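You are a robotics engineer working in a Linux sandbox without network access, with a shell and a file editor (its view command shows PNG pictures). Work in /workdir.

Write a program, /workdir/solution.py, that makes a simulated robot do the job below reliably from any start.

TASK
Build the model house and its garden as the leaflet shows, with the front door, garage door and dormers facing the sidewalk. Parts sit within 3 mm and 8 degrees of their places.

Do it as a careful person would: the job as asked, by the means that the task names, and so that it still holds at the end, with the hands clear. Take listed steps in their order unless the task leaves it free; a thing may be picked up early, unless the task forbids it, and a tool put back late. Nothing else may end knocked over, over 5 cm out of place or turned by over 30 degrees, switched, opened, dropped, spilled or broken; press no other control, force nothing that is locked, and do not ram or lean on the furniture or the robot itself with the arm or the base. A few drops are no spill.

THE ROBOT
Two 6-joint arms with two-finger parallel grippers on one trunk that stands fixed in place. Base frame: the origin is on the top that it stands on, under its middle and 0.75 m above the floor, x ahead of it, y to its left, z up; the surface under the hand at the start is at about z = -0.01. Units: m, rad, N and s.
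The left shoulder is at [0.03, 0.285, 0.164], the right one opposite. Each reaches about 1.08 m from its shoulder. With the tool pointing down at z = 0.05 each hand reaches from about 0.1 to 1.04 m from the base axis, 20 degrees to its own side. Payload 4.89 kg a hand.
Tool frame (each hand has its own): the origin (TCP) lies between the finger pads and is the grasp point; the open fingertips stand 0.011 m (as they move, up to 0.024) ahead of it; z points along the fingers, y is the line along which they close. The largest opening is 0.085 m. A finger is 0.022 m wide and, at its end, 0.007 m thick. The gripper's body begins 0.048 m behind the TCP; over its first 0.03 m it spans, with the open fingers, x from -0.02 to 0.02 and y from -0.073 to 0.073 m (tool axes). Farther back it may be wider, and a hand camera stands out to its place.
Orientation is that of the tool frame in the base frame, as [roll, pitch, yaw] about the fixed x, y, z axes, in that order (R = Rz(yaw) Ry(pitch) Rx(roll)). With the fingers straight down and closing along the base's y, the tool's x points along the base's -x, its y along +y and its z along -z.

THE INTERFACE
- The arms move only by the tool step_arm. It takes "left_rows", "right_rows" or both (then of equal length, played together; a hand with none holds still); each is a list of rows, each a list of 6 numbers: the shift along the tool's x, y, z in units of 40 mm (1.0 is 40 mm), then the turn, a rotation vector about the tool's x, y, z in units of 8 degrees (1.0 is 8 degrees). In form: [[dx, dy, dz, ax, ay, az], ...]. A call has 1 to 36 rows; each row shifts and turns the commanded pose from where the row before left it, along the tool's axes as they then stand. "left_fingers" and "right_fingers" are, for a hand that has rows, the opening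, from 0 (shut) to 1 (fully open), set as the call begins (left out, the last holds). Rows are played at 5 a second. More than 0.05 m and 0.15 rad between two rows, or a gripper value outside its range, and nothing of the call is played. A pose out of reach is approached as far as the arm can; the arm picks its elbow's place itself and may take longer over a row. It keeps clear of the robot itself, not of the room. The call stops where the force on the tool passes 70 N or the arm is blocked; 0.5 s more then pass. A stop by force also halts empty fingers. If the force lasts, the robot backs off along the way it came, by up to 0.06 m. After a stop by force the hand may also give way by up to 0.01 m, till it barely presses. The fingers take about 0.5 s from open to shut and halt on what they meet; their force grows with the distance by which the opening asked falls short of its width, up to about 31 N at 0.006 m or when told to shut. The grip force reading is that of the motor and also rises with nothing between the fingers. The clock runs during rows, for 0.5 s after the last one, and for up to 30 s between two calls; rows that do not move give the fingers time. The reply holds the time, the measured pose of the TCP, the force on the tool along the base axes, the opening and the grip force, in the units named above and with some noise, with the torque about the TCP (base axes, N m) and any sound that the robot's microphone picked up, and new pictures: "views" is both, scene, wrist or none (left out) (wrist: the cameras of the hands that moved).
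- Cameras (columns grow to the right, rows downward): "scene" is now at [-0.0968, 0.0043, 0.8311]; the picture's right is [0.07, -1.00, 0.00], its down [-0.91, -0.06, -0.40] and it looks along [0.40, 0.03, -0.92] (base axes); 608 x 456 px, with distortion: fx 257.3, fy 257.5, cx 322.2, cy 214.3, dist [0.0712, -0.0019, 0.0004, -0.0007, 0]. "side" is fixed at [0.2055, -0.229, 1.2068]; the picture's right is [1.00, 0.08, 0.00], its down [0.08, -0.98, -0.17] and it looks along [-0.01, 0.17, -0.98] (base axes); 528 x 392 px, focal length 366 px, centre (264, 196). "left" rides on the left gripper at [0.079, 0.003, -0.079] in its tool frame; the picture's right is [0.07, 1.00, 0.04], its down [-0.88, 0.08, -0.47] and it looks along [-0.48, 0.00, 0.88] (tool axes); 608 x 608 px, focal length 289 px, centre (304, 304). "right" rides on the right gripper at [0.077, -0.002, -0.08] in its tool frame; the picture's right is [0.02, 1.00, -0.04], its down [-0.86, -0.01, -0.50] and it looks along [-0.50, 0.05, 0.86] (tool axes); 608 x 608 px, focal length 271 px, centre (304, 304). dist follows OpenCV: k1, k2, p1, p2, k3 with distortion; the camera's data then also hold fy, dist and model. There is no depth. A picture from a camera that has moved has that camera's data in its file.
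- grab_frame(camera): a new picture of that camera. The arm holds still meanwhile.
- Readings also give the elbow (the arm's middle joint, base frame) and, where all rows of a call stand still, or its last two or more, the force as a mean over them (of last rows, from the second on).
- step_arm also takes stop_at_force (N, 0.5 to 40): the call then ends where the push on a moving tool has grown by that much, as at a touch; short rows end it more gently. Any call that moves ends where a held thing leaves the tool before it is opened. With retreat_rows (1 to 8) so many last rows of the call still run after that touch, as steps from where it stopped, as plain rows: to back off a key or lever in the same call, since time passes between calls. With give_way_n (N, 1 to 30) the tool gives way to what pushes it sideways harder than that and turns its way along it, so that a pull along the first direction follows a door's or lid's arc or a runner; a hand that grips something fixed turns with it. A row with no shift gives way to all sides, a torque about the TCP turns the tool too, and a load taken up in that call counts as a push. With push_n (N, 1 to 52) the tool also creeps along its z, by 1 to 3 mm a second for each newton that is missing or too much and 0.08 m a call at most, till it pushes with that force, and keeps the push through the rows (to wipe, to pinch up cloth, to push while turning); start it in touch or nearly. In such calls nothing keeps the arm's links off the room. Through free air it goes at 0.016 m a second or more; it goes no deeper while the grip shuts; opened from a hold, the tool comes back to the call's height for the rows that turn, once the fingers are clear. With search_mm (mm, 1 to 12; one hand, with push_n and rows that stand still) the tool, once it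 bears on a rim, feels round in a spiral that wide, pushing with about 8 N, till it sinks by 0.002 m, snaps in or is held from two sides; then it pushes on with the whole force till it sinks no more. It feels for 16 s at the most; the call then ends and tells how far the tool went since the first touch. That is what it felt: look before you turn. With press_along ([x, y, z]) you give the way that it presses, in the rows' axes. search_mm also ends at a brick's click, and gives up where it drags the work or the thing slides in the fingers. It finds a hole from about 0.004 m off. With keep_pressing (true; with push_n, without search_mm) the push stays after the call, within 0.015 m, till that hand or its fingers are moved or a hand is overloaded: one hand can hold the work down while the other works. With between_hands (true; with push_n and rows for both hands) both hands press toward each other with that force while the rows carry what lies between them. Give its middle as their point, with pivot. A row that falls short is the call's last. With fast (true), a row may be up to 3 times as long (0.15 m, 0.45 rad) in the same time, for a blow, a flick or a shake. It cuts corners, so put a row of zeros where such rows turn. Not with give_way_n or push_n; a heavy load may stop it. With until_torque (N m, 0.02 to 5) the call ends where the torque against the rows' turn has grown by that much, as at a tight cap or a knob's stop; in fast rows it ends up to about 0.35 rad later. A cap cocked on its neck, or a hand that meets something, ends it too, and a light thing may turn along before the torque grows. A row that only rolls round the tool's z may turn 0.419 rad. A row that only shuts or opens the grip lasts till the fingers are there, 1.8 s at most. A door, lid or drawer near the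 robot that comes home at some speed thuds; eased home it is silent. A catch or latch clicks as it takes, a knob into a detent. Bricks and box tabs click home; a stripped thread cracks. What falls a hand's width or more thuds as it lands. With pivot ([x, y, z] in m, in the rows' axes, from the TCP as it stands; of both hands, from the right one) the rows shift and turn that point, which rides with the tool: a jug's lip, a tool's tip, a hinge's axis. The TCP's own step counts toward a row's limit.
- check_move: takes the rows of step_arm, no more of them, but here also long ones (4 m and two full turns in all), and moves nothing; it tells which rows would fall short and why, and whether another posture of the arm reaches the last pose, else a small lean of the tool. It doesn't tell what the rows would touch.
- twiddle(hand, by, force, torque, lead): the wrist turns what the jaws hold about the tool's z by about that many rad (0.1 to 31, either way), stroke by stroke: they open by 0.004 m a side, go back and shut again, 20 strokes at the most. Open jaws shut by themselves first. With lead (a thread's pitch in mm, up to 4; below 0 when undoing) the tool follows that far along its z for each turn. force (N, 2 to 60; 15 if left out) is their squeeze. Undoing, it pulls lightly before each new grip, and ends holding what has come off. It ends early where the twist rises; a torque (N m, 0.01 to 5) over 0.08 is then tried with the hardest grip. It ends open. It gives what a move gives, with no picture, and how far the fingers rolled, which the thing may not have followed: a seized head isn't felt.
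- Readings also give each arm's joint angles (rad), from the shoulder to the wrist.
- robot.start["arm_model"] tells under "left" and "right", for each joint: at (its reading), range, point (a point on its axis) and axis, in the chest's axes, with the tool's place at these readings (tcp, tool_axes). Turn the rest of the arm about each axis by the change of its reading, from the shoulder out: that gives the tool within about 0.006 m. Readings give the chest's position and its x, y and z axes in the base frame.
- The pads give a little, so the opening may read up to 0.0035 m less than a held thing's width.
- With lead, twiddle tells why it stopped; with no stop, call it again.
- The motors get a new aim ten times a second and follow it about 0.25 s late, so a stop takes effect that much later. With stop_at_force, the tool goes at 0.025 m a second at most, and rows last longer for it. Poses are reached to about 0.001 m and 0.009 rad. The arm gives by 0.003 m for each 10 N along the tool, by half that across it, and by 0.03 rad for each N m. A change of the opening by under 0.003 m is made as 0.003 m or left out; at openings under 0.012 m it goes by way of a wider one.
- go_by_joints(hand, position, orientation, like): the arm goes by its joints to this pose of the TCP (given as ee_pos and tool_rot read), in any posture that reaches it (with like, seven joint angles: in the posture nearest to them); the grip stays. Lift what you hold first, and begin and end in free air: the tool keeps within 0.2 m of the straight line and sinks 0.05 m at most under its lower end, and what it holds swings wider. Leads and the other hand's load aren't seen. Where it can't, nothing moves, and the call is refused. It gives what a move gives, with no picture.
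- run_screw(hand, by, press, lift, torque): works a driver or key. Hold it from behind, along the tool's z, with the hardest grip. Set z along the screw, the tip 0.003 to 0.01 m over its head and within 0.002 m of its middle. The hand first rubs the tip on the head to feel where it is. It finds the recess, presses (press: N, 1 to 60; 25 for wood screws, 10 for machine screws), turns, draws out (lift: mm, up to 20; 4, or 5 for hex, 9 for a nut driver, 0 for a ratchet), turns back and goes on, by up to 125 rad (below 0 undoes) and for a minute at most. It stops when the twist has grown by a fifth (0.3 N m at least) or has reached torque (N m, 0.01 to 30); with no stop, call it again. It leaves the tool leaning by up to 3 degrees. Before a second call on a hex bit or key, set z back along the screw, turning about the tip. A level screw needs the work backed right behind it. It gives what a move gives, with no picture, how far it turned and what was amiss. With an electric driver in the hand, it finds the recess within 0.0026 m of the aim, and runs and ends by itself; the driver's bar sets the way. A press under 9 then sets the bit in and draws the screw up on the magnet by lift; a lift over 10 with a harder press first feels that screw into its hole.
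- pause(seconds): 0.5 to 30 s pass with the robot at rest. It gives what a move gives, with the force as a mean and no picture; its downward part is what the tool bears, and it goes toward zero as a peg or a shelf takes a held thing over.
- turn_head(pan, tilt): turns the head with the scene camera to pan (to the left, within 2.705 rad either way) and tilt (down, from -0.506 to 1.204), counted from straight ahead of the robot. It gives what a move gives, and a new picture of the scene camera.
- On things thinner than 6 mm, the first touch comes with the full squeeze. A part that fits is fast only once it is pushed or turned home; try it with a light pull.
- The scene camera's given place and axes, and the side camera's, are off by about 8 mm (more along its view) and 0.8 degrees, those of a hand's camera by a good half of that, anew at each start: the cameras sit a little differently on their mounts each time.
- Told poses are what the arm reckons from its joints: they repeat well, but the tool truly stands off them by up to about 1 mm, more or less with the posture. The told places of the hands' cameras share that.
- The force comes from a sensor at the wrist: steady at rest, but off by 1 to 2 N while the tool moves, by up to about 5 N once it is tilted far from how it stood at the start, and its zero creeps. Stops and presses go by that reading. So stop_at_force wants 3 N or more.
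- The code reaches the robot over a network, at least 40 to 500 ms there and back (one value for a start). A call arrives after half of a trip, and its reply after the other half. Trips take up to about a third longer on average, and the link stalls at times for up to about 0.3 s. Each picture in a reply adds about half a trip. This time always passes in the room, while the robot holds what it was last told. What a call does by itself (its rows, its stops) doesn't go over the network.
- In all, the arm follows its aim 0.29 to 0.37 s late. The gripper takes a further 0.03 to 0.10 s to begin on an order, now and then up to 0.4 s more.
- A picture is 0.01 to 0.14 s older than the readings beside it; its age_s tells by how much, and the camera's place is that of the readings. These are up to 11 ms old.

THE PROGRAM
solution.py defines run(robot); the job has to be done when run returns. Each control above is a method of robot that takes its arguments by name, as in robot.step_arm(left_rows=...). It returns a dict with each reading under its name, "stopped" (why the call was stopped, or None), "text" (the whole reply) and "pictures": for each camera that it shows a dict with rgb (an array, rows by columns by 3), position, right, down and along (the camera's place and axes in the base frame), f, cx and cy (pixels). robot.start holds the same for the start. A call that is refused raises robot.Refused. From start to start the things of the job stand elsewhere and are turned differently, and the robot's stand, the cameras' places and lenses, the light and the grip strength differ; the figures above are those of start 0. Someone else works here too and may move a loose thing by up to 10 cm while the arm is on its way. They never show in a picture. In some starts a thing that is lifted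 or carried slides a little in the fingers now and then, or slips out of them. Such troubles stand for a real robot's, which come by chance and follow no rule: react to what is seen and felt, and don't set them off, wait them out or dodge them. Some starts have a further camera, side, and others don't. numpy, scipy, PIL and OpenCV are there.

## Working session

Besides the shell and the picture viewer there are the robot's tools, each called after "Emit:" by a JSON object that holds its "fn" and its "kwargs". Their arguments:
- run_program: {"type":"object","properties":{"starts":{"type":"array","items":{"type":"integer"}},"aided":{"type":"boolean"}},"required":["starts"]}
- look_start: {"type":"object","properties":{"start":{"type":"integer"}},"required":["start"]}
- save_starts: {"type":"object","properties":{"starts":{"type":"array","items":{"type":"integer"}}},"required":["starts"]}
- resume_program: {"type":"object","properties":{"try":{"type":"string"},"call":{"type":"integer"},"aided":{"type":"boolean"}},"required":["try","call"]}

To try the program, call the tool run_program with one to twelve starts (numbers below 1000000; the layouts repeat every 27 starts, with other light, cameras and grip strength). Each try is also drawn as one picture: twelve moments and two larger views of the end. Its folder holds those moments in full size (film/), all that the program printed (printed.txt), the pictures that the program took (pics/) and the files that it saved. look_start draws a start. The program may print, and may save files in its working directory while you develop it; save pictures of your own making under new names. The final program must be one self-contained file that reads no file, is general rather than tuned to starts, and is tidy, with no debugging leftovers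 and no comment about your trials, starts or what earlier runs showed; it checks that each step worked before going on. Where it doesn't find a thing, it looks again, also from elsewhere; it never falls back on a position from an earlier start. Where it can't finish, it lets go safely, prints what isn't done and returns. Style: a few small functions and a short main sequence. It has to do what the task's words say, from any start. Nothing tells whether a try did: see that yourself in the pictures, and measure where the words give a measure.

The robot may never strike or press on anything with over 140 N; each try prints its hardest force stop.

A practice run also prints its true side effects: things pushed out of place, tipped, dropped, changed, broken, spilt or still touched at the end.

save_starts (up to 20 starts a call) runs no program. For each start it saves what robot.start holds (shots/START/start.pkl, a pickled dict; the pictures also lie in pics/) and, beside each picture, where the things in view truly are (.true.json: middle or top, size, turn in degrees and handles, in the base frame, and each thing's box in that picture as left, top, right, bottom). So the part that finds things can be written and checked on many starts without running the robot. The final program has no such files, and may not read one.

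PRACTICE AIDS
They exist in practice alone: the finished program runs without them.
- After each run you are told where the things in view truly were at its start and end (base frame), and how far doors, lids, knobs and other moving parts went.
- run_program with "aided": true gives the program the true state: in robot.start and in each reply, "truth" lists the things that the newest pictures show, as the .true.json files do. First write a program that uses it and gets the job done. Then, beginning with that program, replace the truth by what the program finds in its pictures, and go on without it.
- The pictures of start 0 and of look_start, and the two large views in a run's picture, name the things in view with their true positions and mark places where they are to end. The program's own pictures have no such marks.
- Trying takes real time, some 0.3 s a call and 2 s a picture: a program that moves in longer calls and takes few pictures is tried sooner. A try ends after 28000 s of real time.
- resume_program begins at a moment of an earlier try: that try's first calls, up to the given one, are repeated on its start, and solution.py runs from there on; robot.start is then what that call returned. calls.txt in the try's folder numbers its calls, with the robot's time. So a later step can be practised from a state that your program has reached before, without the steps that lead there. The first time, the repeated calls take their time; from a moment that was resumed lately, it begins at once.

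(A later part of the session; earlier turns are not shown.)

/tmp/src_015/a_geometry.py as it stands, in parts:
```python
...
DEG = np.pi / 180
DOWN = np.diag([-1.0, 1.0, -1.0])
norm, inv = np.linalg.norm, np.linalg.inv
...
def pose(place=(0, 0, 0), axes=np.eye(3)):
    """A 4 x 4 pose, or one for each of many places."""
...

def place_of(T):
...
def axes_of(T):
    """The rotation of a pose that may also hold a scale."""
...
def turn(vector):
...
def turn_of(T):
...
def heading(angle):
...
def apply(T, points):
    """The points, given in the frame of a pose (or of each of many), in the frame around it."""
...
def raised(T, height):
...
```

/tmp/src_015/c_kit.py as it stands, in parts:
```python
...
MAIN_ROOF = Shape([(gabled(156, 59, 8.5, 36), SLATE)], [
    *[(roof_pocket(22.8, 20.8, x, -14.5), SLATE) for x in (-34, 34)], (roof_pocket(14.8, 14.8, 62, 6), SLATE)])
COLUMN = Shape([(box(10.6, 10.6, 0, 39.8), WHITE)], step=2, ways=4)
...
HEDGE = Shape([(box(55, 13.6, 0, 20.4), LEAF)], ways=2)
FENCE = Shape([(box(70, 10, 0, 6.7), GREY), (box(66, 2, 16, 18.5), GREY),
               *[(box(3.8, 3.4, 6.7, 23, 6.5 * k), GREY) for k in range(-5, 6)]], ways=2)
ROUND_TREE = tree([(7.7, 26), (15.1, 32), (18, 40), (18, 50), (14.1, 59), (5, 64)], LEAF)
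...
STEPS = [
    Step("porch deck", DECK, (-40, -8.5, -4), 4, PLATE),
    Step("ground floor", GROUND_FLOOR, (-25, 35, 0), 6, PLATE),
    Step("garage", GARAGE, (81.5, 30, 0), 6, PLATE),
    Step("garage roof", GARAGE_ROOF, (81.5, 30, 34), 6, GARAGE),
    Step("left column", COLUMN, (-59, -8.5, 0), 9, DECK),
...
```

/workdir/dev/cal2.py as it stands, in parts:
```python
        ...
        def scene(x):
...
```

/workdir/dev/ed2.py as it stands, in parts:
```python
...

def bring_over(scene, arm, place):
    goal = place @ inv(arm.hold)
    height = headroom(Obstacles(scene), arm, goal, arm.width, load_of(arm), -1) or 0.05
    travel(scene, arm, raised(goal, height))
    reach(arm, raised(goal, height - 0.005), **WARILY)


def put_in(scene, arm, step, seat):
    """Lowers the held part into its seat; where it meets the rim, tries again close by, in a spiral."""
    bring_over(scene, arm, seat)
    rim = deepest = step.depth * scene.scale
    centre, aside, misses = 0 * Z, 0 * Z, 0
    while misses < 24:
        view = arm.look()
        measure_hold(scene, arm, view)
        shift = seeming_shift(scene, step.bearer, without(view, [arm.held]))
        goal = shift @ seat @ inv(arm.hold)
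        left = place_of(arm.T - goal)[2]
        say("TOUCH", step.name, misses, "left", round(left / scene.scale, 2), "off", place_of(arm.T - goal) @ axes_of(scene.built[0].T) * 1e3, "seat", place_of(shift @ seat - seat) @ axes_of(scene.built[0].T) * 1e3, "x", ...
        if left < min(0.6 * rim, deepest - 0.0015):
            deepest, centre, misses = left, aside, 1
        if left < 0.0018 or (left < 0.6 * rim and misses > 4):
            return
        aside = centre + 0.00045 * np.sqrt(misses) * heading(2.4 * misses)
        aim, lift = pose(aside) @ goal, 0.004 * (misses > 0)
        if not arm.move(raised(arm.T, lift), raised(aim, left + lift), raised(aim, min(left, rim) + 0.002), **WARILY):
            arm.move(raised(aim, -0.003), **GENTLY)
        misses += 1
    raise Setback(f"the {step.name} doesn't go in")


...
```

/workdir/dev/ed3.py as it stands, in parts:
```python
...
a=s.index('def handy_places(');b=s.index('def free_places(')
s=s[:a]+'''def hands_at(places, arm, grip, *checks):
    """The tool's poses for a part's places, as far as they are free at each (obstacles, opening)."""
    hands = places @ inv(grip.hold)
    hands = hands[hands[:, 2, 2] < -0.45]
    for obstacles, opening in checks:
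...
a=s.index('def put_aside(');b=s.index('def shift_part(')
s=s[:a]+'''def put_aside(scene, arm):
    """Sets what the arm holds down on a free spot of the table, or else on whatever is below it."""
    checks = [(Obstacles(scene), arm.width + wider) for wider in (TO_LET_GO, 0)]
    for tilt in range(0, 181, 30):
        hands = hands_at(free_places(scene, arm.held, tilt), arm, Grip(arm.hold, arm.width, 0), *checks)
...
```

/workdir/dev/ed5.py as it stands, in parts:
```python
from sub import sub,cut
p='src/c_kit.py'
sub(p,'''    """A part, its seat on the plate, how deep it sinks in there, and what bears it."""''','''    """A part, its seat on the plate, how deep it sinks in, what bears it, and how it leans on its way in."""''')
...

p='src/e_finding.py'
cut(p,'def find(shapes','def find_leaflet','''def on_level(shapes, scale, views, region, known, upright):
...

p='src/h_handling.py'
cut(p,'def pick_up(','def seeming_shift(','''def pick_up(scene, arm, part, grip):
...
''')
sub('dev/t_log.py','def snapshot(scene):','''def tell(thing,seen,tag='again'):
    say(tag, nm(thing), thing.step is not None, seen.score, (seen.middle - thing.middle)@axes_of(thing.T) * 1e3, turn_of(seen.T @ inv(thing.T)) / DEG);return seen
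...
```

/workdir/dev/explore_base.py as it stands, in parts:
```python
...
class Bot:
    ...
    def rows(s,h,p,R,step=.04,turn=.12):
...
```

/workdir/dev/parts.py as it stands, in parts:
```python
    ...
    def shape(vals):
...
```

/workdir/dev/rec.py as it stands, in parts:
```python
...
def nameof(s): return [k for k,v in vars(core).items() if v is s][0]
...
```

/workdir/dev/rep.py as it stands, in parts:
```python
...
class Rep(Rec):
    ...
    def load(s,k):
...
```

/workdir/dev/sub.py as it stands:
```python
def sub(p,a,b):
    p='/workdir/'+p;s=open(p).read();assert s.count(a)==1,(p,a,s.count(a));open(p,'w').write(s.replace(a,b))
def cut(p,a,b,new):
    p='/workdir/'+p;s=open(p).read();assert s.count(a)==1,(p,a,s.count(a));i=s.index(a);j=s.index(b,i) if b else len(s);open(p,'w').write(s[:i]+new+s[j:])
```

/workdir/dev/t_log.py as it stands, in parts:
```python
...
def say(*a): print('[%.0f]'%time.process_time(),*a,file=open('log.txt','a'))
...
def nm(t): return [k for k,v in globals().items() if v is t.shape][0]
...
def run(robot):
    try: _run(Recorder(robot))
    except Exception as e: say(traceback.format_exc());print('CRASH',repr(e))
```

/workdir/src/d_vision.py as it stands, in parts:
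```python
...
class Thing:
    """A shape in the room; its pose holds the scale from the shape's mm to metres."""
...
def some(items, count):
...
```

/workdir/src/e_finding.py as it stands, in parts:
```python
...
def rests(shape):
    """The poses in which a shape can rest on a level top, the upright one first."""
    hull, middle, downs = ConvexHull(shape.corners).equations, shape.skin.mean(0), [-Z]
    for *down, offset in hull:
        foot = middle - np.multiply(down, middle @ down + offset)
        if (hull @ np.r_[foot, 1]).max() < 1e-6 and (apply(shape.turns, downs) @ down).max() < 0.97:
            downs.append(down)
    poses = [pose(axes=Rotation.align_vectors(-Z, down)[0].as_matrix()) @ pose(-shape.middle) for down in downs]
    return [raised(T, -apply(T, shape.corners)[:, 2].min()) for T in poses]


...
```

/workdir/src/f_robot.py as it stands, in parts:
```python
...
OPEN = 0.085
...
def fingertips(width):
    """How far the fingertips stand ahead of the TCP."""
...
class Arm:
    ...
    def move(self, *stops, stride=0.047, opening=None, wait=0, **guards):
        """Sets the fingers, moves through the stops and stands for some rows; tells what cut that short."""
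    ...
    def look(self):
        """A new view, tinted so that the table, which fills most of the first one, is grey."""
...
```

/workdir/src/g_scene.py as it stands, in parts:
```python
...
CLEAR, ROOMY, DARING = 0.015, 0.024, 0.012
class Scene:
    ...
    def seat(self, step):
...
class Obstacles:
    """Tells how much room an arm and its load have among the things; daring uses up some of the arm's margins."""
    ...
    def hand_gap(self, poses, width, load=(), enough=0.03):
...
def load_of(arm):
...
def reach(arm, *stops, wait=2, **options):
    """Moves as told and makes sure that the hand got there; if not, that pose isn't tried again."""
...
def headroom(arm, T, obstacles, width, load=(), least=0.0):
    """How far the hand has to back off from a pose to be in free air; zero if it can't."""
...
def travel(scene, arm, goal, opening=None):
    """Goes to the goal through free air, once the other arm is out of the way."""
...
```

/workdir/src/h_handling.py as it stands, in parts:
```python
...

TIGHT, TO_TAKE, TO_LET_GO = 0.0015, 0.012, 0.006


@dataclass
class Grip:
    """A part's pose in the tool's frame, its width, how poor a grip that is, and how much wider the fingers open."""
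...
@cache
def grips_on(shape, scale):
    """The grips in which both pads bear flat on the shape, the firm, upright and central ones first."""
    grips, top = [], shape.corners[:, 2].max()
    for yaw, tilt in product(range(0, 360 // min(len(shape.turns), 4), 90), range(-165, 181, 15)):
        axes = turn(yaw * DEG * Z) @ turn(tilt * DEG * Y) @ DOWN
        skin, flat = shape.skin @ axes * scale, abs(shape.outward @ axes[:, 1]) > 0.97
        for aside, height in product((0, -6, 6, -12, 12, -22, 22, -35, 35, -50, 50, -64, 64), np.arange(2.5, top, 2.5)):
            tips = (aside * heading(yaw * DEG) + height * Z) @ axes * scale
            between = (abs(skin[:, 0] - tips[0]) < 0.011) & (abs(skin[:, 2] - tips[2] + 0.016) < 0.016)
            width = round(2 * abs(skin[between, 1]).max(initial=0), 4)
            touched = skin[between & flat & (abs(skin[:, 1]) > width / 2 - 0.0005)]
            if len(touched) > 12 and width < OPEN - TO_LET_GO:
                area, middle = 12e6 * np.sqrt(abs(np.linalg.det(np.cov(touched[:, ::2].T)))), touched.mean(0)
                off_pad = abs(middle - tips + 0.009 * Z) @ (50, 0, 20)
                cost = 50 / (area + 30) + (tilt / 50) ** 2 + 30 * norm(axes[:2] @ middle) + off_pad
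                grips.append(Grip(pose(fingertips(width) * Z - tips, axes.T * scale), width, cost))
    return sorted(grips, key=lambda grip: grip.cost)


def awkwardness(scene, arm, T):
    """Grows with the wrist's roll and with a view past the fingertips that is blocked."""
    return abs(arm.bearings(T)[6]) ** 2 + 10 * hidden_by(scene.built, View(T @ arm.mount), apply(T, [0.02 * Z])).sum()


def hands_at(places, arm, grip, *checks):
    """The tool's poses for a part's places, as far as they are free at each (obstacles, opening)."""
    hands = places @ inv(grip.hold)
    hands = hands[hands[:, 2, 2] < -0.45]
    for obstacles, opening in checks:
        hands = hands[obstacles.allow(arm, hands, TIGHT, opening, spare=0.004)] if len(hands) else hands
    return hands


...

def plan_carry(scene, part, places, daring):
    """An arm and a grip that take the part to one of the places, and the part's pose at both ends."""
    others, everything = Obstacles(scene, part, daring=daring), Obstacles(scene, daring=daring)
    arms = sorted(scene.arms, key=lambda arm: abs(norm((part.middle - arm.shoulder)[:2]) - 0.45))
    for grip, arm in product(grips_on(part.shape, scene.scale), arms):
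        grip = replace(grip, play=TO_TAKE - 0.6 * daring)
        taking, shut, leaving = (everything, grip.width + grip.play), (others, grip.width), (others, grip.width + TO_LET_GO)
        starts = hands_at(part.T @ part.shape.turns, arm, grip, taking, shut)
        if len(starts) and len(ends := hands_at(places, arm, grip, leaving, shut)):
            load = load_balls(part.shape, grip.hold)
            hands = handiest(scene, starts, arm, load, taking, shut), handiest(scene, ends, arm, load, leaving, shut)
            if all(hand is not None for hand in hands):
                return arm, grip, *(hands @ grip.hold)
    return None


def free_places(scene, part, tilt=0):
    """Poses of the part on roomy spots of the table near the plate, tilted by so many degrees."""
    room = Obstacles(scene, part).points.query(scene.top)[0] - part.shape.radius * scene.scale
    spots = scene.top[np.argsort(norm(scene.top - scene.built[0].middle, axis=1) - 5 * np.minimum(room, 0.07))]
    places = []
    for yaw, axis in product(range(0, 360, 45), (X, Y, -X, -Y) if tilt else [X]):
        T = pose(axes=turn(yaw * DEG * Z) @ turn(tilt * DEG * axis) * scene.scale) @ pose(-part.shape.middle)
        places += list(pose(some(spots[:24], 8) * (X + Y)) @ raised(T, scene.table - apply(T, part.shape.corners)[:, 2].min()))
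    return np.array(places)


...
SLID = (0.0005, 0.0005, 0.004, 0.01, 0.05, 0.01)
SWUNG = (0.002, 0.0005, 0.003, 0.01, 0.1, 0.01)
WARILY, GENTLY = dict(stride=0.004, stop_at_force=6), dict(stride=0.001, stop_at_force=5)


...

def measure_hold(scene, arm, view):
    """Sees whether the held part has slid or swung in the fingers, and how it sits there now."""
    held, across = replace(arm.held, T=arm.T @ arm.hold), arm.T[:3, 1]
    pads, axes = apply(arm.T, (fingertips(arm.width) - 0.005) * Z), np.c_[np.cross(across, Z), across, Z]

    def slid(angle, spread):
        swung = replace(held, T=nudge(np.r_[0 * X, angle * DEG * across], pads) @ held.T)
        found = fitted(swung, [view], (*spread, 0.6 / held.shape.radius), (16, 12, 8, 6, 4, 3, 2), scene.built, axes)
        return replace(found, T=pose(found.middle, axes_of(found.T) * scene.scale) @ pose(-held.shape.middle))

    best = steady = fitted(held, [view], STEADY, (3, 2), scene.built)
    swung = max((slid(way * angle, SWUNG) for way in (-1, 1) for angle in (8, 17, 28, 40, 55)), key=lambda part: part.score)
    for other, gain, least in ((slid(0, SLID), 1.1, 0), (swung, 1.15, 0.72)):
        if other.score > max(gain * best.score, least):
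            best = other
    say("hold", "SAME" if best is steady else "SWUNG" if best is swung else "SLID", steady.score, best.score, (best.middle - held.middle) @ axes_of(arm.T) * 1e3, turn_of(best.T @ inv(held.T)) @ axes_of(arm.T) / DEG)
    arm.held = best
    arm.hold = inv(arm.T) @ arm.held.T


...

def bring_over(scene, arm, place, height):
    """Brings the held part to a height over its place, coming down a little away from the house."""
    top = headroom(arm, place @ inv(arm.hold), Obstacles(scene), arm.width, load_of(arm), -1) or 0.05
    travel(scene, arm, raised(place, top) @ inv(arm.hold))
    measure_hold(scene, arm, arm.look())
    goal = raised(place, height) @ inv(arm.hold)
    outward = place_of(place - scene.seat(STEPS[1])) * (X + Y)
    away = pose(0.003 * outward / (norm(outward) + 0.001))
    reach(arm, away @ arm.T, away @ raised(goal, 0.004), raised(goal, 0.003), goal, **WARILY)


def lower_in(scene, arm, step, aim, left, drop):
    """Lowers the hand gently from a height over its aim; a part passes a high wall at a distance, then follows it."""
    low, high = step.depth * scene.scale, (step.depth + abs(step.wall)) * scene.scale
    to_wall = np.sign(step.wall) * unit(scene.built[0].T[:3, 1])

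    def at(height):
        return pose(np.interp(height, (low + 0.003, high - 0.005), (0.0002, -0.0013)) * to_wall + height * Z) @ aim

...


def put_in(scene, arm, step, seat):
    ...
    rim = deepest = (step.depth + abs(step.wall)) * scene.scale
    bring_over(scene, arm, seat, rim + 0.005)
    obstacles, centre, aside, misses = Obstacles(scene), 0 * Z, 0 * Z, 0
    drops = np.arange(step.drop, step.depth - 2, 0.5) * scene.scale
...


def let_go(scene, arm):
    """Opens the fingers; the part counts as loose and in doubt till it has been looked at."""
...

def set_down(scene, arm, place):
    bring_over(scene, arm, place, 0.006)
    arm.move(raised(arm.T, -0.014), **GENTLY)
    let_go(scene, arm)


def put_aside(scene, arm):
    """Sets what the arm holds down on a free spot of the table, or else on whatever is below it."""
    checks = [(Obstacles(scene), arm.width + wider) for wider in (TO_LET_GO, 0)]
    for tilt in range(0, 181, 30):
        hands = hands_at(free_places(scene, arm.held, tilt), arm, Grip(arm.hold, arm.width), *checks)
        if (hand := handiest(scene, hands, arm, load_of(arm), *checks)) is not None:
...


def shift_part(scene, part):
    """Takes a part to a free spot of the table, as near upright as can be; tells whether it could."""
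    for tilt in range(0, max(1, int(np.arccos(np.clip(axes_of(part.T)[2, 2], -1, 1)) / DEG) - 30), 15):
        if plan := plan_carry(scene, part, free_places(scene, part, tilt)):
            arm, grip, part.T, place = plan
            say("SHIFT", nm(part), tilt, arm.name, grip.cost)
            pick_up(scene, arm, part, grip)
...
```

```bash
cd /workdir/dev; cat > q17.py <<'EOF'
from rep import *
out={}
for s in dict.fromkeys(st.shape for st in STEPS):
    t=time.process_time();G=grips_on(s,.001,*([0] if len(sys.argv)>1 else []));print(nameof(s),len(G),'%.1fs'%(time.process_time()-t),[(round(float(g.cost),2),float(g.width),*np.round(apply(inv(g.hold),fingertips(g.width)*Z)).tolist(),round(np.degrees(np.arccos(-axes_of(g.hold)[2,2])))) for g in G[:5:4]])
EOF
python3 q17.py; cat > e1.py <<'EOF'
from sub import *
cut('src/h_handling.py','@cache\ndef grips_on','\n\ndef awkwardness','''@cache
def grips_on(shape, scale, roll):
    """The grips in which the pads bear flat on the shape, the firm, upright and central ones first.

    The fingers close along a line that is rolled out of the shape's level by so many degrees;
    one of them may then bear on an edge."""
    grips = []
    for yaw, tilt in product(range(0, 360 // min(len(shape.turns), 4), 180 if roll else 90), range(-165, 181, 15)):
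        frame = turn(yaw * DEG * Z) @ turn(roll * DEG * X)
        axes, heights = frame @ turn(tilt * DEG * Y) @ DOWN, shape.corners @ frame[:, 2]
        skin, flat = shape.skin @ axes * scale, abs(shape.outward @ axes[:, 1]) > 0.97
        if roll:
            skin, flat = shape.points @ axes * scale, np.r_[abs(shape.along @ axes[:, 1]) < 0.1, flat]
        for aside, height in product(ASIDES, np.arange(heights.min() + 2.5, heights.max(), 2.5)):
            tips = frame @ (aside, 0, height) @ axes * scale
            between = (abs(skin[:, 0] - tips[0]) < 0.011) & (abs(skin[:, 2] - tips[2] + 0.016) < 0.016)
            low, high = skin[between, 1].min(initial=1), skin[between, 1].max(initial=-1)
            pads = [skin[between & flat & (abs(skin[:, 1] - side) < 0.0005)] for side in (low, high)]
            width, tips[1], touched = round(high - low, 4), (low + high) / 2, np.vstack(pads)
            if min(map(len, pads)) > 6 and width < OPEN - TO_LET_GO:
                area, middle = 12e6 * np.sqrt(abs(np.linalg.det(np.cov(touched[:, ::2].T)))), touched.mean(0)
                off_pad = abs(middle - tips + 0.009 * Z) @ (50, 0, 20)
                cost = 50 / (area + 30) + (tilt / 50) ** 2 + 30 * abs(frame[:, 0] @ axes @ middle) + off_pad
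                grips.append(Grip(pose(fingertips(width) * Z - tips, axes.T * scale), width, cost))
    return sorted(grips, key=lambda grip: grip.cost)
''')
sub('src/h_handling.py','TIGHT, TO_TAKE, TO_LET_GO = 0.0015, 0.012, 0.006\n','TIGHT, TO_TAKE, TO_LET_GO = 0.0015, 0.012, 0.006\nASIDES = (0, -6, 6, -12, 12, -22, 22, -35, 35, -50, 50, -64, 64)\n')
sub('src/h_handling.py','def plan_carry(scene, part, places, daring):','def plan_carry(scene, part, places, daring=0.0, roll=0):')
sub('src/h_handling.py','grips_on(part.shape, scene.scale)','grips_on(part.shape, scene.scale, roll)')
EOF
python3 e1.py; python3 q17.py 1
```

```text
DECK 1628 0.1s [(0.27, 0.03, 0.0, 0.0, 2.0, 0), (0.44, 0.03, 0.0, 0.0, 8.0, 0)]
GROUND_FLOOR 10690 1.3s [(0.13, 0.054, 0.0, 0.0, 22.0, 0), (0.14, 0.054, 0.0, 0.0, 18.0, 0)]
GARAGE 11696 1.0s [(0.11, 0.054, 0.0, 0.0, 15.0, 0), (0.13, 0.06, 0.0, 0.0, 15.0, 0)]
GARAGE_ROOF 2992 0.3s [(0.12, 0.06, 0.0, 0.0, 2.0, 0), (0.27, 0.06, 0.0, 0.0, 13.0, 0)]
COLUMN 1658 0.2s [(0.21, 0.0106, 0.0, 0.0, 18.0, 0), (0.25, 0.0106, 0.0, 0.0, 22.0, 0)]
PORCH_ROOF 1940 0.2s [(0.18, 0.03, 0.0, 0.0, 2.0, 0), (0.34, 0.03, 0.0, 0.0, 2.0, 15)]
UPPER_FLOOR 4405 0.5s [(0.11, 0.054, 0.0, 0.0, 12.0, 0), (0.16, 0.054, 0.0, 0.0, 5.0, 0)]
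MAIN_ROOF 4868 0.8s [(0.44, 0.059, 0.0, 0.0, 2.0, 0), (0.64, 0.059, 6.0, 0.0, 2.0, 0)]
CHIMNEY 1496 0.2s [(0.24, 0.0144, 0.0, 0.0, 2.0, 0), (0.75, 0.0136, -12.0, 0.0, 2.0, 15)]
DORMER 3066 0.3s [(0.12, 0.02, 0.0, 0.0, 10.0, 0), (0.15, 0.02, 0.0, 0.0, 5.0, 0)]
HEDGE 2372 0.2s [(0.13, 0.0136, 0.0, 0.0, 2.0, 0), (0.24, 0.055, 0.0, 0.0, 5.0, 0)]
FENCE 2278 0.2s [(0.21, 0.0034, 0.0, 0.0, 8.0, 0), (0.37, 0.0034, 0.0, 0.0, 10.0, 15)]
CYPRESS 1549 0.3s [(0.44, 0.0218, 0.0, 0.0, 30.0, 0), (0.55, 0.0218, 0.0, 0.0, 22.0, 0)]
ROUND_TREE 1000 0.2s [(0.46, 0.0357, 0.0, 0.0, 35.0, 0), (0.56, 0.0357, 0.0, 0.0, 30.0, 0)]
DECK 1628 0.2s [(0.27, 0.03, 0.0, 0.0, 2.0, 0), (0.44, 0.03, 0.0, 0.0, 8.0, 0)]
GROUND_FLOOR 10690 1.7s [(0.13, 0.054, 0.0, 0.0, 22.0, 0), (0.14, 0.054, 0.0, 0.0, 18.0, 0)]
GARAGE 11696 1.2s [(0.11, 0.054, 0.0, 0.0, 15.0, 0), (0.13, 0.06, 0.0, 0.0, 15.0, 0)]
GARAGE_ROOF 2992 0.3s [(0.12, 0.06, 0.0, 0.0, 2.0, 0), (0.27, 0.06, 0.0, 0.0, 13.0, 0)]
COLUMN 1658 0.2s [(0.21, 0.0106, 0.0, 0.0, 18.0, 0), (0.25, 0.0106, 0.0, 0.0, 22.0, 0)]
PORCH_ROOF 1940 0.2s [(0.18, 0.03, 0.0, 0.0, 2.0, 0), (0.34, 0.03, 0.0, 0.0, 2.0, 15)]
UPPER_FLOOR 4405 0.7s [(0.11, 0.054, 0.0, 0.0, 12.0, 0), (0.16, 0.054, 0.0, 0.0, 5.0, 0)]
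MAIN_ROOF 4868 1.1s [(0.44, 0.059, 0.0, 0.0, 2.0, 0), (0.64, 0.059, 6.0, 0.0, 2.0, 0)]
CHIMNEY 1496 0.2s [(0.24, 0.0144, 0.0, 0.0, 2.0, 0), (0.75, 0.0136, -12.0, 0.0, 2.0, 15)]
DORMER 3066 0.3s [(0.12, 0.02, 0.0, 0.0, 10.0, 0), (0.15, 0.02, 0.0, 0.0, 5.0, 0)]
HEDGE 2372 0.2s [(0.13, 0.0136, 0.0, 0.0, 2.0, 0), (0.24, 0.055, 0.0, 0.0, 5.0, 0)]
FENCE 2264 0.3s [(0.21, 0.0034, 0.0, 0.0, 8.0, 0), (0.37, 0.0034, 0.0, 0.0, 10.0, 15)]
CYPRESS 1561 0.4s [(0.44, 0.0218, 0.0, 0.0, 30.0, 0), (0.55, 0.0218, 0.0, 0.0, 22.0, 0)]
ROUND_TREE 1000 0.3s [(0.46, 0.0357, 0.0, 0.0, 35.0, 0), (0.56, 0.0357, 0.0, 0.0, 30.0, 0)]
```

```bash
cd /workdir/dev; cat > e1.py <<'EOF'
from sub import *
cut('src/h_handling.py','def free_places','\n\n# ----','''def lean_of(T):
    """How far a part is from upright, in degrees."""
    return np.arccos(np.clip(axes_of(T)[..., 2, 2], -1, 1)) / DEG


def landing(shape, T):
    """How far from upright a shape comes to rest when it is let go in a pose, or within a few degrees of it."""
    hull, ups = ConvexHull(shape.corners).equations, (Z + 0.05 * heading(np.arange(4) * 90 * DEG)) @ axes_of(T)
    faces = np.argmax(ups @ hull[:, :3].T / (hull @ np.r_[shape.skin.mean(0), 1]), 1)
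    return np.arccos(np.clip(-hull[faces, 2].max(), -1, 1)) / DEG


def attitudes(tilt):
    return [pose(axes=turn(tilt * DEG * axis)) for axis in ((X, Y, -X, -Y) if tilt else [X])]


def free_places(scene, part, leans):
    """Poses of the part on roomy spots of the table near the plate, leaning in the given ways."""
    room = Obstacles(scene, part).points.query(scene.top)[0] - part.shape.radius * scene.scale
    spots = scene.top[np.argsort(norm(scene.top - scene.built[0].middle, axis=1) - 5 * np.minimum(room, 0.07))]
    places = []
    for yaw, lean in product(range(0, 360, 45), leans):
        T = pose(axes=turn(yaw * DEG * Z) * scene.scale) @ lean @ pose(-part.shape.middle)
        T = raised(T, scene.table - apply(T, part.shape.corners)[:, 2].min())
        places += list(pose(some(spots[:24], 8) * (X + Y)) @ T)
    return np.array(places)
''')
cut('src/h_handling.py','def measure_hold','    """Sees','def measure_hold(scene, arm, view, swings=()):\n')
cut('src/h_handling.py','    swung = max((slid','    say("hold"','''    for other, gain, least in ((slid(0, SLID), 1.1, 0), *((slid(angle, SWUNG), 1.2, 0.72) for angle in swings)):
        if other.score > max(gain * steady.score, least, best.score):
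            best = other
''')
sub('src/h_handling.py','"SAME" if best is steady else "SWUNG" if best is swung else "SLID"','"SAME" if best is steady else "SWUNG" if norm(turn_of(best.T @ inv(held.T))) > 0.1 else "SLID"')
sub('src/h_handling.py','SWUNG = (0.002, 0.0005, 0.003, 0.01, 0.1, 0.01)\n','SWUNG = (0.002, 0.0005, 0.003, 0.01, 0.1, 0.01)\nSWINGS = (-55, -40, -28, -17, -8, 8, 17, 28, 40, 55)\n')
cut('src/h_handling.py','def bring_over','\n\ndef lower_in','''def bring_over(scene, arm, place):
    """Carries the held part to the free air over its place."""
    obstacles = Obstacles(scene, daring=DARING)
    top = headroom(arm, place @ inv(arm.hold), obstacles, arm.width, load_of(arm), -1) or 0.05
    travel(scene, arm, raised(place, top) @ inv(arm.hold))
    measure_hold(scene, arm, arm.look())


def come_down(scene, arm, place):
    """Lowers the held part to a place, keeping a little away from the house till the last moment."""
    goal, outward = place @ inv(arm.hold), place_of(place - scene.seat(STEPS[1])) * (X + Y)
    away = pose(0.003 * outward / (norm(outward) + 0.001))
    reach(arm, away @ arm.T, away @ raised(goal, 0.004), raised(goal, 0.003), goal, **WARILY)
''')
sub('src/h_handling.py','    bring_over(scene, arm, seat, rim + 0.005)\n','    bring_over(scene, arm, seat)\n    come_down(scene, arm, raised(seat, rim + 0.005))\n')
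sub('src/h_handling.py','        measure_hold(scene, arm, view)\n','        measure_hold(scene, arm, view, SWINGS if step.drop and misses else ())\n')
cut('src/h_handling.py','def set_down','\n\ndef put_aside','''def set_down(scene, arm, place):
    bring_over(scene, arm, place)
    if not arm.move(raised(place, 0.008) @ inv(arm.hold), **WARILY):
        arm.move(raised(place, -0.01) @ inv(arm.hold), **GENTLY)
    let_go(scene, arm)
''')
sub('src/h_handling.py','free_places(scene, arm.held, tilt)','free_places(scene, arm.held, attitudes(tilt))')
cut('src/h_handling.py','    for tilt in range(0, max(1','            arm, grip, part.T, place','''    lean = lean_of(part.T)
    for daring, roll, tilt in product((0, DARING / 2, DARING), ROLLS if lean > 45 else [0], range(0, int(lean) + 1, 15)):
        leans = [T for T in attitudes(tilt) if landing(part.shape, T) < max(1, lean - 30)]
        if leans and (plan := plan_carry(scene, part, free_places(scene, part, leans), daring, roll)):
''')
sub('src/h_handling.py','say("SHIFT", nm(part), tilt, arm.name, grip.cost)','say("SHIFT", nm(part), tilt, roll, daring, arm.name, grip.cost)')
sub('src/h_handling.py','-64, 64)\n','-64, 64)\nROLLS = (0, 90, -90, 47, -47)\n')
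EOF
python3 e1.py; cat > q18.py <<'EOF'
"""which tumbled poses can be handled"""
from rep import *
r=Rep('015_start135',200);r.load(0);sc=r.scene
class Done(Exception): pass
def pk(scene,arm,part,grip): info.update(arm=arm.name,tilt0=lean_of(part.T@inv(grip.hold)),w=grip.width,cost=grip.cost,hold=grip.hold)
def sd(scene,arm,place): info.update(place=place);raise Done
core.pick_up,core.set_down=pk,sd
core.say=lambda *a:info.update(say=a[2:5])
seen=set()
for st in STEPS:
    s=st.shape
    if s not in seen and (len(sys.argv)<2 or nameof(s) in sys.argv):
      seen.add(s)
      for rest in rests(s)[1:]:
        part=Thing(s,pose((.42,.33,sc.table),turn(.6*Z)*sc.scale)@rest,1);sc.loose=[part];info={};t=time.process_time()
        p=plan_carry(sc,part,sc.seat(st)@pose(st.drop*Z)@s.turns)
        if p: out='direct cost %.1f'%p[1].cost
        else:
            try: out=shift_part(sc,part)
            except Done: out='shift %s hand %.0f>%.0f w%.0f cost %.1f up %s lands %.0f'%(info['say'],180-info['tilt0'],180-lean_of(info['place']@inv(info['hold'])),info['w']*1e3,info['cost'],axes_of(info['place'])[2].round(1),landing(s,info['place']))
        print(nameof(s),axes_of(rest)[2].round(1),out,'%.0fs'%(time.process_time()-t),flush=True)
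    sc.built.append(Thing(s,sc.seat(st),1,st))
EOF
timeout 550 python3 q18.py
```

```text
DECK [0. 1. 0.] direct cost 1.8 1s
DECK [1. 0. 0.] direct cost 1.5 0s
DECK [-0.  0. -1.] shift (60, 0, 0) hand 60>60 w32 cost 7.0 up [-0.9  0.   0.5] lands 0 13s
GROUND_FLOOR [0. 1. 0.] shift (30, 90, 0) hand 0>60 w42 cost 0.1 up [0.  0.5 0.9] lands 0 48s
GROUND_FLOOR [-1.  0.  0.] direct cost 0.6 0s
GROUND_FLOOR [ 0. -1.  0.] shift (30, 90, 0) hand 0>60 w42 cost 0.1 up [ 0.  -0.5  0.9] lands 0 45s
GROUND_FLOOR [1. 0. 0.] direct cost 0.6 0s
GROUND_FLOOR [ 0.   0.2 -1. ] shift (60, 0, 0) hand 61>60 w57 cost 6.2 up [ 0.9 -0.   0.5] lands 0 72s
GROUND_FLOOR [ 0.  -0.2 -1. ] shift (60, 0, 0) hand 61>60 w57 cost 6.2 up [-0.9  0.   0.5] lands 0 84s
GARAGE [-1.  0.  0.] direct cost 0.6 1s
GARAGE [0. 1. 0.] shift (0, 0, 0) hand 45>45 w63 cost 1.1 up [ 0. -0.  1.] lands 0 10s
GARAGE [ 0. -1.  0.] shift (0, 0, 0) hand 30>60 w63 cost 1.7 up [-0. -0.  1.] lands 0 10s
GARAGE [1. 0. 0.] direct cost 0.6 0s
GARAGE [ 0.  -0.2 -1. ] shift (60, 0, 0) hand 61>60 w57 cost 6.4 up [0.9 0.  0.5] lands 90 99s
GARAGE [ 0.   0.2 -1. ] shift (60, 0, 0) hand 46>60 w63 cost 6.0 up [-0.   0.9  0.5] lands 90 94s
GARAGE_ROOF [1. 0. 0.] direct cost 1.0 0s
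GARAGE_ROOF [ 0.  -0.5 -0.8] shift (60, 0, 0) hand 28>60 w63 cost 6.1 up [-0.   0.9  0.5] lands 0 28s
COLUMN [0. 1. 0.] direct cost 2.0 0s
COLUMN [-0.  0. -1.] shift (75, 0, 0) hand 60>45 w11 cost 6.3 up [-1.   0.   0.3] lands 90 31s
PORCH_ROOF [0. 1. 0.] direct cost 1.4 0s
PORCH_ROOF [ 1. -0.  0.] direct cost 1.0 0s
```

```bash
cd /workdir/dev; cat > e1.py <<'EOF'
from sub import *
sub('src/h_handling.py','''    for grip, arm in product(grips_on(part.shape, scene.scale, roll), arms):
''','''    grips = [grip for grip in grips_on(part.shape, scene.scale, roll)
             if (places[:, 2, :3] @ grip.hold[2, :3]).min() < STEEP * scene.scale ** 2]
    for grip, arm in product(grips, arms):
''')
sub('src/h_handling.py','hands[:, 2, 2] < -0.45]','hands[:, 2, 2] < STEEP]')
sub('src/h_handling.py','ROLLS = (0, 90, -90, 47, -47)\n','ROLLS, TILTS, STEEP = (0, 90, -90, 47, -47), (0, 90, 15, 30, 45, 60), -0.45\n')
sub('src/h_handling.py','''    for daring, roll, tilt in product((0, DARING / 2, DARING), ROLLS if lean > 45 else [0], range(0, int(lean) + 1, 15)):
        leans = [T for T in attitudes(tilt) if landing(part.shape, T) < max(1, lean - 30)]
''','''    for daring, tilt, roll in product((0, DARING / 2, DARING), *((TILTS, ROLLS) if lean > 45 else ([0], [0]))):
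        leans = [T for T in attitudes(tilt) if landing(part.shape, T) < (lean - 30 if tilt == 90 else 1)]
''')
sub('src/e_finding.py','''    for *down, offset in hull:
''','''    for *down, offset in hull[hull[:, 2] < 0.9] if shape in (COLUMN, HEDGE) else hull:
''')
sub('src/e_finding.py','''"""The poses in which a shape can rest on a level top, the upright one first."""''','''"""The poses in which a shape can rest on a level top and that can be told apart, the upright one first."""''')
EOF
python3 e1.py; timeout 570 python3 q18.py | grep -v "direct cost [01]"
```

```text
DECK [-0.  0. -1.] shift (90, 0, 0) hand 60>30 w32 cost 6.4 up [-1.  0.  0.] lands 90 1s
GROUND_FLOOR [0. 1. 0.] shift (30, 90, 0) hand 0>60 w42 cost 0.1 up [0.  0.5 0.9] lands 0 10s
GROUND_FLOOR [ 0. -1.  0.] shift (30, 90, 0) hand 0>60 w42 cost 0.1 up [ 0.  -0.5  0.9] lands 0 3s
GROUND_FLOOR [ 0.   0.2 -1. ] shift (90, 0, 0) hand 61>30 w57 cost 6.2 up [ 1. -0.  0.] lands 90 1s
GROUND_FLOOR [ 0.  -0.2 -1. ] shift (90, 0, 0) hand 61>30 w57 cost 6.2 up [-1.  0.  0.] lands 90 1s
GARAGE [0. 1. 0.] shift (0, 0, 0) hand 45>45 w63 cost 1.1 up [ 0. -0.  1.] lands 0 4s
GARAGE [ 0. -1.  0.] shift (0, 0, 0) hand 30>60 w63 cost 1.7 up [-0. -0.  1.] lands 0 4s
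GARAGE [ 0.  -0.2 -1. ] shift (90, 0, 0) hand 61>30 w57 cost 6.0 up [ 1. -0.  0.] lands 90 5s
GARAGE [ 0.   0.2 -1. ] shift (90, 0, 0) hand 46>30 w63 cost 6.0 up [0. 1. 0.] lands 90 1s
GARAGE_ROOF [ 0.  -0.5 -0.8] shift (30, 90, 0) hand 58>60 w8 cost 2.5 up [ 0.  -0.5  0.9] lands 0 3s
COLUMN [0. 1. 0.] direct cost 2.0 1s
PORCH_ROOF [ 0.4 -0.  -0.9] shift (45, 0, 0) hand 52>60 w32 cost 5.3 up [0.7 0.  0.7] lands 0 2s
UPPER_FLOOR [0. 1. 0.] shift (30, 90, 0) hand 0>60 w34 cost 0.1 up [ 0.  -0.5  0.9] lands 0 4s
UPPER_FLOOR [ 0.   0.2 -1. ] shift (90, 0, 0) hand 61>30 w57 cost 6.2 up [-1.  0.  0.] lands 90 1s
MAIN_ROOF [ 0.  -0.7 -0.7] shift (30, 90, 0) hand 47>60 w14 cost 14.5 up [-0.  -0.5  0.9] lands 0 8s
MAIN_ROOF [ 0.   0.7 -0.7] False 31s
CHIMNEY [-0.  0. -1.] shift (90, 0, 0) hand 60>30 w14 cost 6.3 up [-1.  0.  0.] lands 88 1s
DORMER [ 1. -0.  0.] shift (0, 0, 0) hand 60>30 w21 cost 0.7 up [0. 0. 1.] lands 0 1s
DORMER [ 0.6 -0.  -0.8] shift (90, 0, 0) hand 54>0 w21 cost 3.5 up [-1.  0.  0.] lands 90 1s
HEDGE [0. 1. 0.] shift (0, 0, 0) hand 45>45 w58 cost 1.9 up [-0.  0.  1.] lands 0 1s
FENCE [ 0.   1.  -0.2] False 7s
FENCE [-0.  0. -1.] shift (90, 0, 0) hand 60>30 w10 cost 6.2 up [-1.  0.  0.] lands 92 1s
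CYPRESS [-0.  0. -1.] shift (90, 0, 0) hand 60>30 w23 cost 6.6 up [-1.  0.  0.] lands 90 2s
ROUND_TREE [-0.1  0.5 -0.9] shift (90, 0, 0) hand 49>15 w38 cost 4.9 up [-1.  0.  0.] lands 71 2s
ROUND_TREE [-0.  0. -1.] shift (90, 0, 0) hand 60>30 w38 cost 6.3 up [-1.  0.  0.] lands 71 1s
```

```bash
cd /workdir/dev; cat > e1.py <<'EOF'
from sub import *
sub('src/h_handling.py','''            skin, flat = shape.points @ axes * scale, np.r_[abs(shape.along @ axes[:, 1]) < 0.1, flat]
''','''            edges = shape.edges @ axes * scale
            outermost = (edges[:, 1] < edges[:, 1].min() + 1e-5) | (edges[:, 1] > edges[:, 1].max() - 1e-5)
            skin, flat = np.r_[edges, skin], np.r_[outermost, flat]
''')
sub('src/h_handling.py','min(map(len, pads)) > 6','min(map(len, pads)) > 3')
EOF
python3 e1.py; timeout 570 python3 q18.py FENCE MAIN_ROOF GARAGE_ROOF UPPER_FLOOR| grep -v "direct cost [01]"
```

```text
GARAGE_ROOF [ 0.  -0.5 -0.8] shift (60, 0, 0) hand 28>60 w63 cost 6.1 up [-0.   0.9  0.5] lands 0 6s
UPPER_FLOOR [0. 1. 0.] shift (30, 90, 0) hand 0>60 w34 cost 0.1 up [ 0.  -0.5  0.9] lands 0 4s
UPPER_FLOOR [ 0.   0.2 -1. ] shift (90, 0, 0) hand 61>30 w57 cost 6.2 up [-1.  0.  0.] lands 90 1s
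MAIN_ROOF [ 0.  -0.7 -0.7] False 39s
MAIN_ROOF [ 0.   0.7 -0.7] False 37s
FENCE [ 0.   1.  -0.2] shift (15, 0, 0.012) hand 56>30 w72 cost 2.8 up [-0.  -0.3  1. ] lands 0 7s
FENCE [-0.  0. -1.] shift (90, 0, 0) hand 60>30 w10 cost 6.2 up [-1.  0.  0.] lands 92 1s
```

```bash
cd /workdir/dev; cat > q19.py <<'EOF'
from rep import *
r=Rep('015_start135',200);r.load(0);sc=r.scene
s=MAIN_ROOF
for rest in rests(s)[1:]:
  if axes_of(rest)[2,2]<-.5:
    part=Thing(s,pose((.42,.33,sc.table),turn(.6*Z)*sc.scale)@rest,1);sc.loose=[part];ob=Obstacles(sc,part)
    for roll in (47,-47):
        G=grips_on(s,sc.scale,roll);rows=[]
        for g in G:
            H=part.T@inv(g.hold)
            if H[2,2]<-.45 and abs(H[2,1])<.2: rows.append((ob.hand_gap(H[None],g.width)[0]*1e3,180-lean_of(H),g.width*1e3,g.cost,*apply(inv(g.hold),fingertips(g.width)*Z)))
        print(roll,len(G),len(rows))
        for x in sorted(rows)[::-1][:5]: print(np.round(x,1))
    break
EOF
python3 q19.py
```

```text
47 4328 354
[ 0.6 15.5 49.  11.4 -6.  13.2 16.5]
[ 0.6 15.5 49.  11.4  6.  13.2 16.5]
[ 0.6 15.5 49.  13.3 64.  13.2 16.5]
[  0.6  15.5  49.   13.3 -64.   13.2  16.5]
[ 0.4  4.  49.  13.2  0.  15.  18.2]
-47 4328 354
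[ 0.6 15.5 49.  11.4  6.  13.2 16.5]
[ 0.6 15.5 49.  11.4 -6.  13.2 16.5]
[ 0.6 15.5 49.  13.3 64.  13.2 16.5]
[  0.6  15.5  49.   13.3 -64.   13.2  16.5]
[ 0.4  4.  49.  13.9 22.  15.  18.2]
```

```bash
cd /workdir/dev; cat > e1.py <<'EOF'
from sub import *
cut('src/h_handling.py','        if roll:\n','        for aside, height','')
sub('src/h_handling.py','''    """The grips in which the pads bear flat on the shape, the firm, upright and central ones first.

    The fingers close along a line that is rolled out of the shape's level by so many degrees;
    one of them may then bear on an edge."""''','''    """The grips in which both pads bear flat on the shape, the firm, upright and central ones first.

    With a roll of 90 degrees the pads bear on its top and underside, else on its sides."""''')
sub('src/h_handling.py','(0, 90, -90, 47, -47)','(0, 90, -90)')
sub('src/c_kit.py','for k in range(-5, 6)]], ways=2)','for k in range(-5, 6)]], step=2, ways=2)')
sub('dev/t_log.py',"print('CRASH',repr(e))","print('CRASH',repr(e))\n    import resource;say('MEM',resource.getrusage(0).ru_maxrss>>10)")
EOF
python3 e1.py; timeout 570 python3 q18.py FENCE; python3 build.py t_log.py; python3 -m pyflakes ../solution.py 2>&1 | head
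```

```text
FENCE [ 0.   1.  -0.2] shift (15, 0, 0.012) hand 56>30 w72 cost 2.8 up [-0.  -0.3  1. ] lands 0 4s
FENCE [-0.  0. -1.] shift (90, 0, 0) hand 60>30 w10 cost 6.2 up [-1.  0.  0.] lands 92 0s
FENCE [ 1.  0. -0.] direct cost 1.3 0s
python3.13: No module named pyflakes
```

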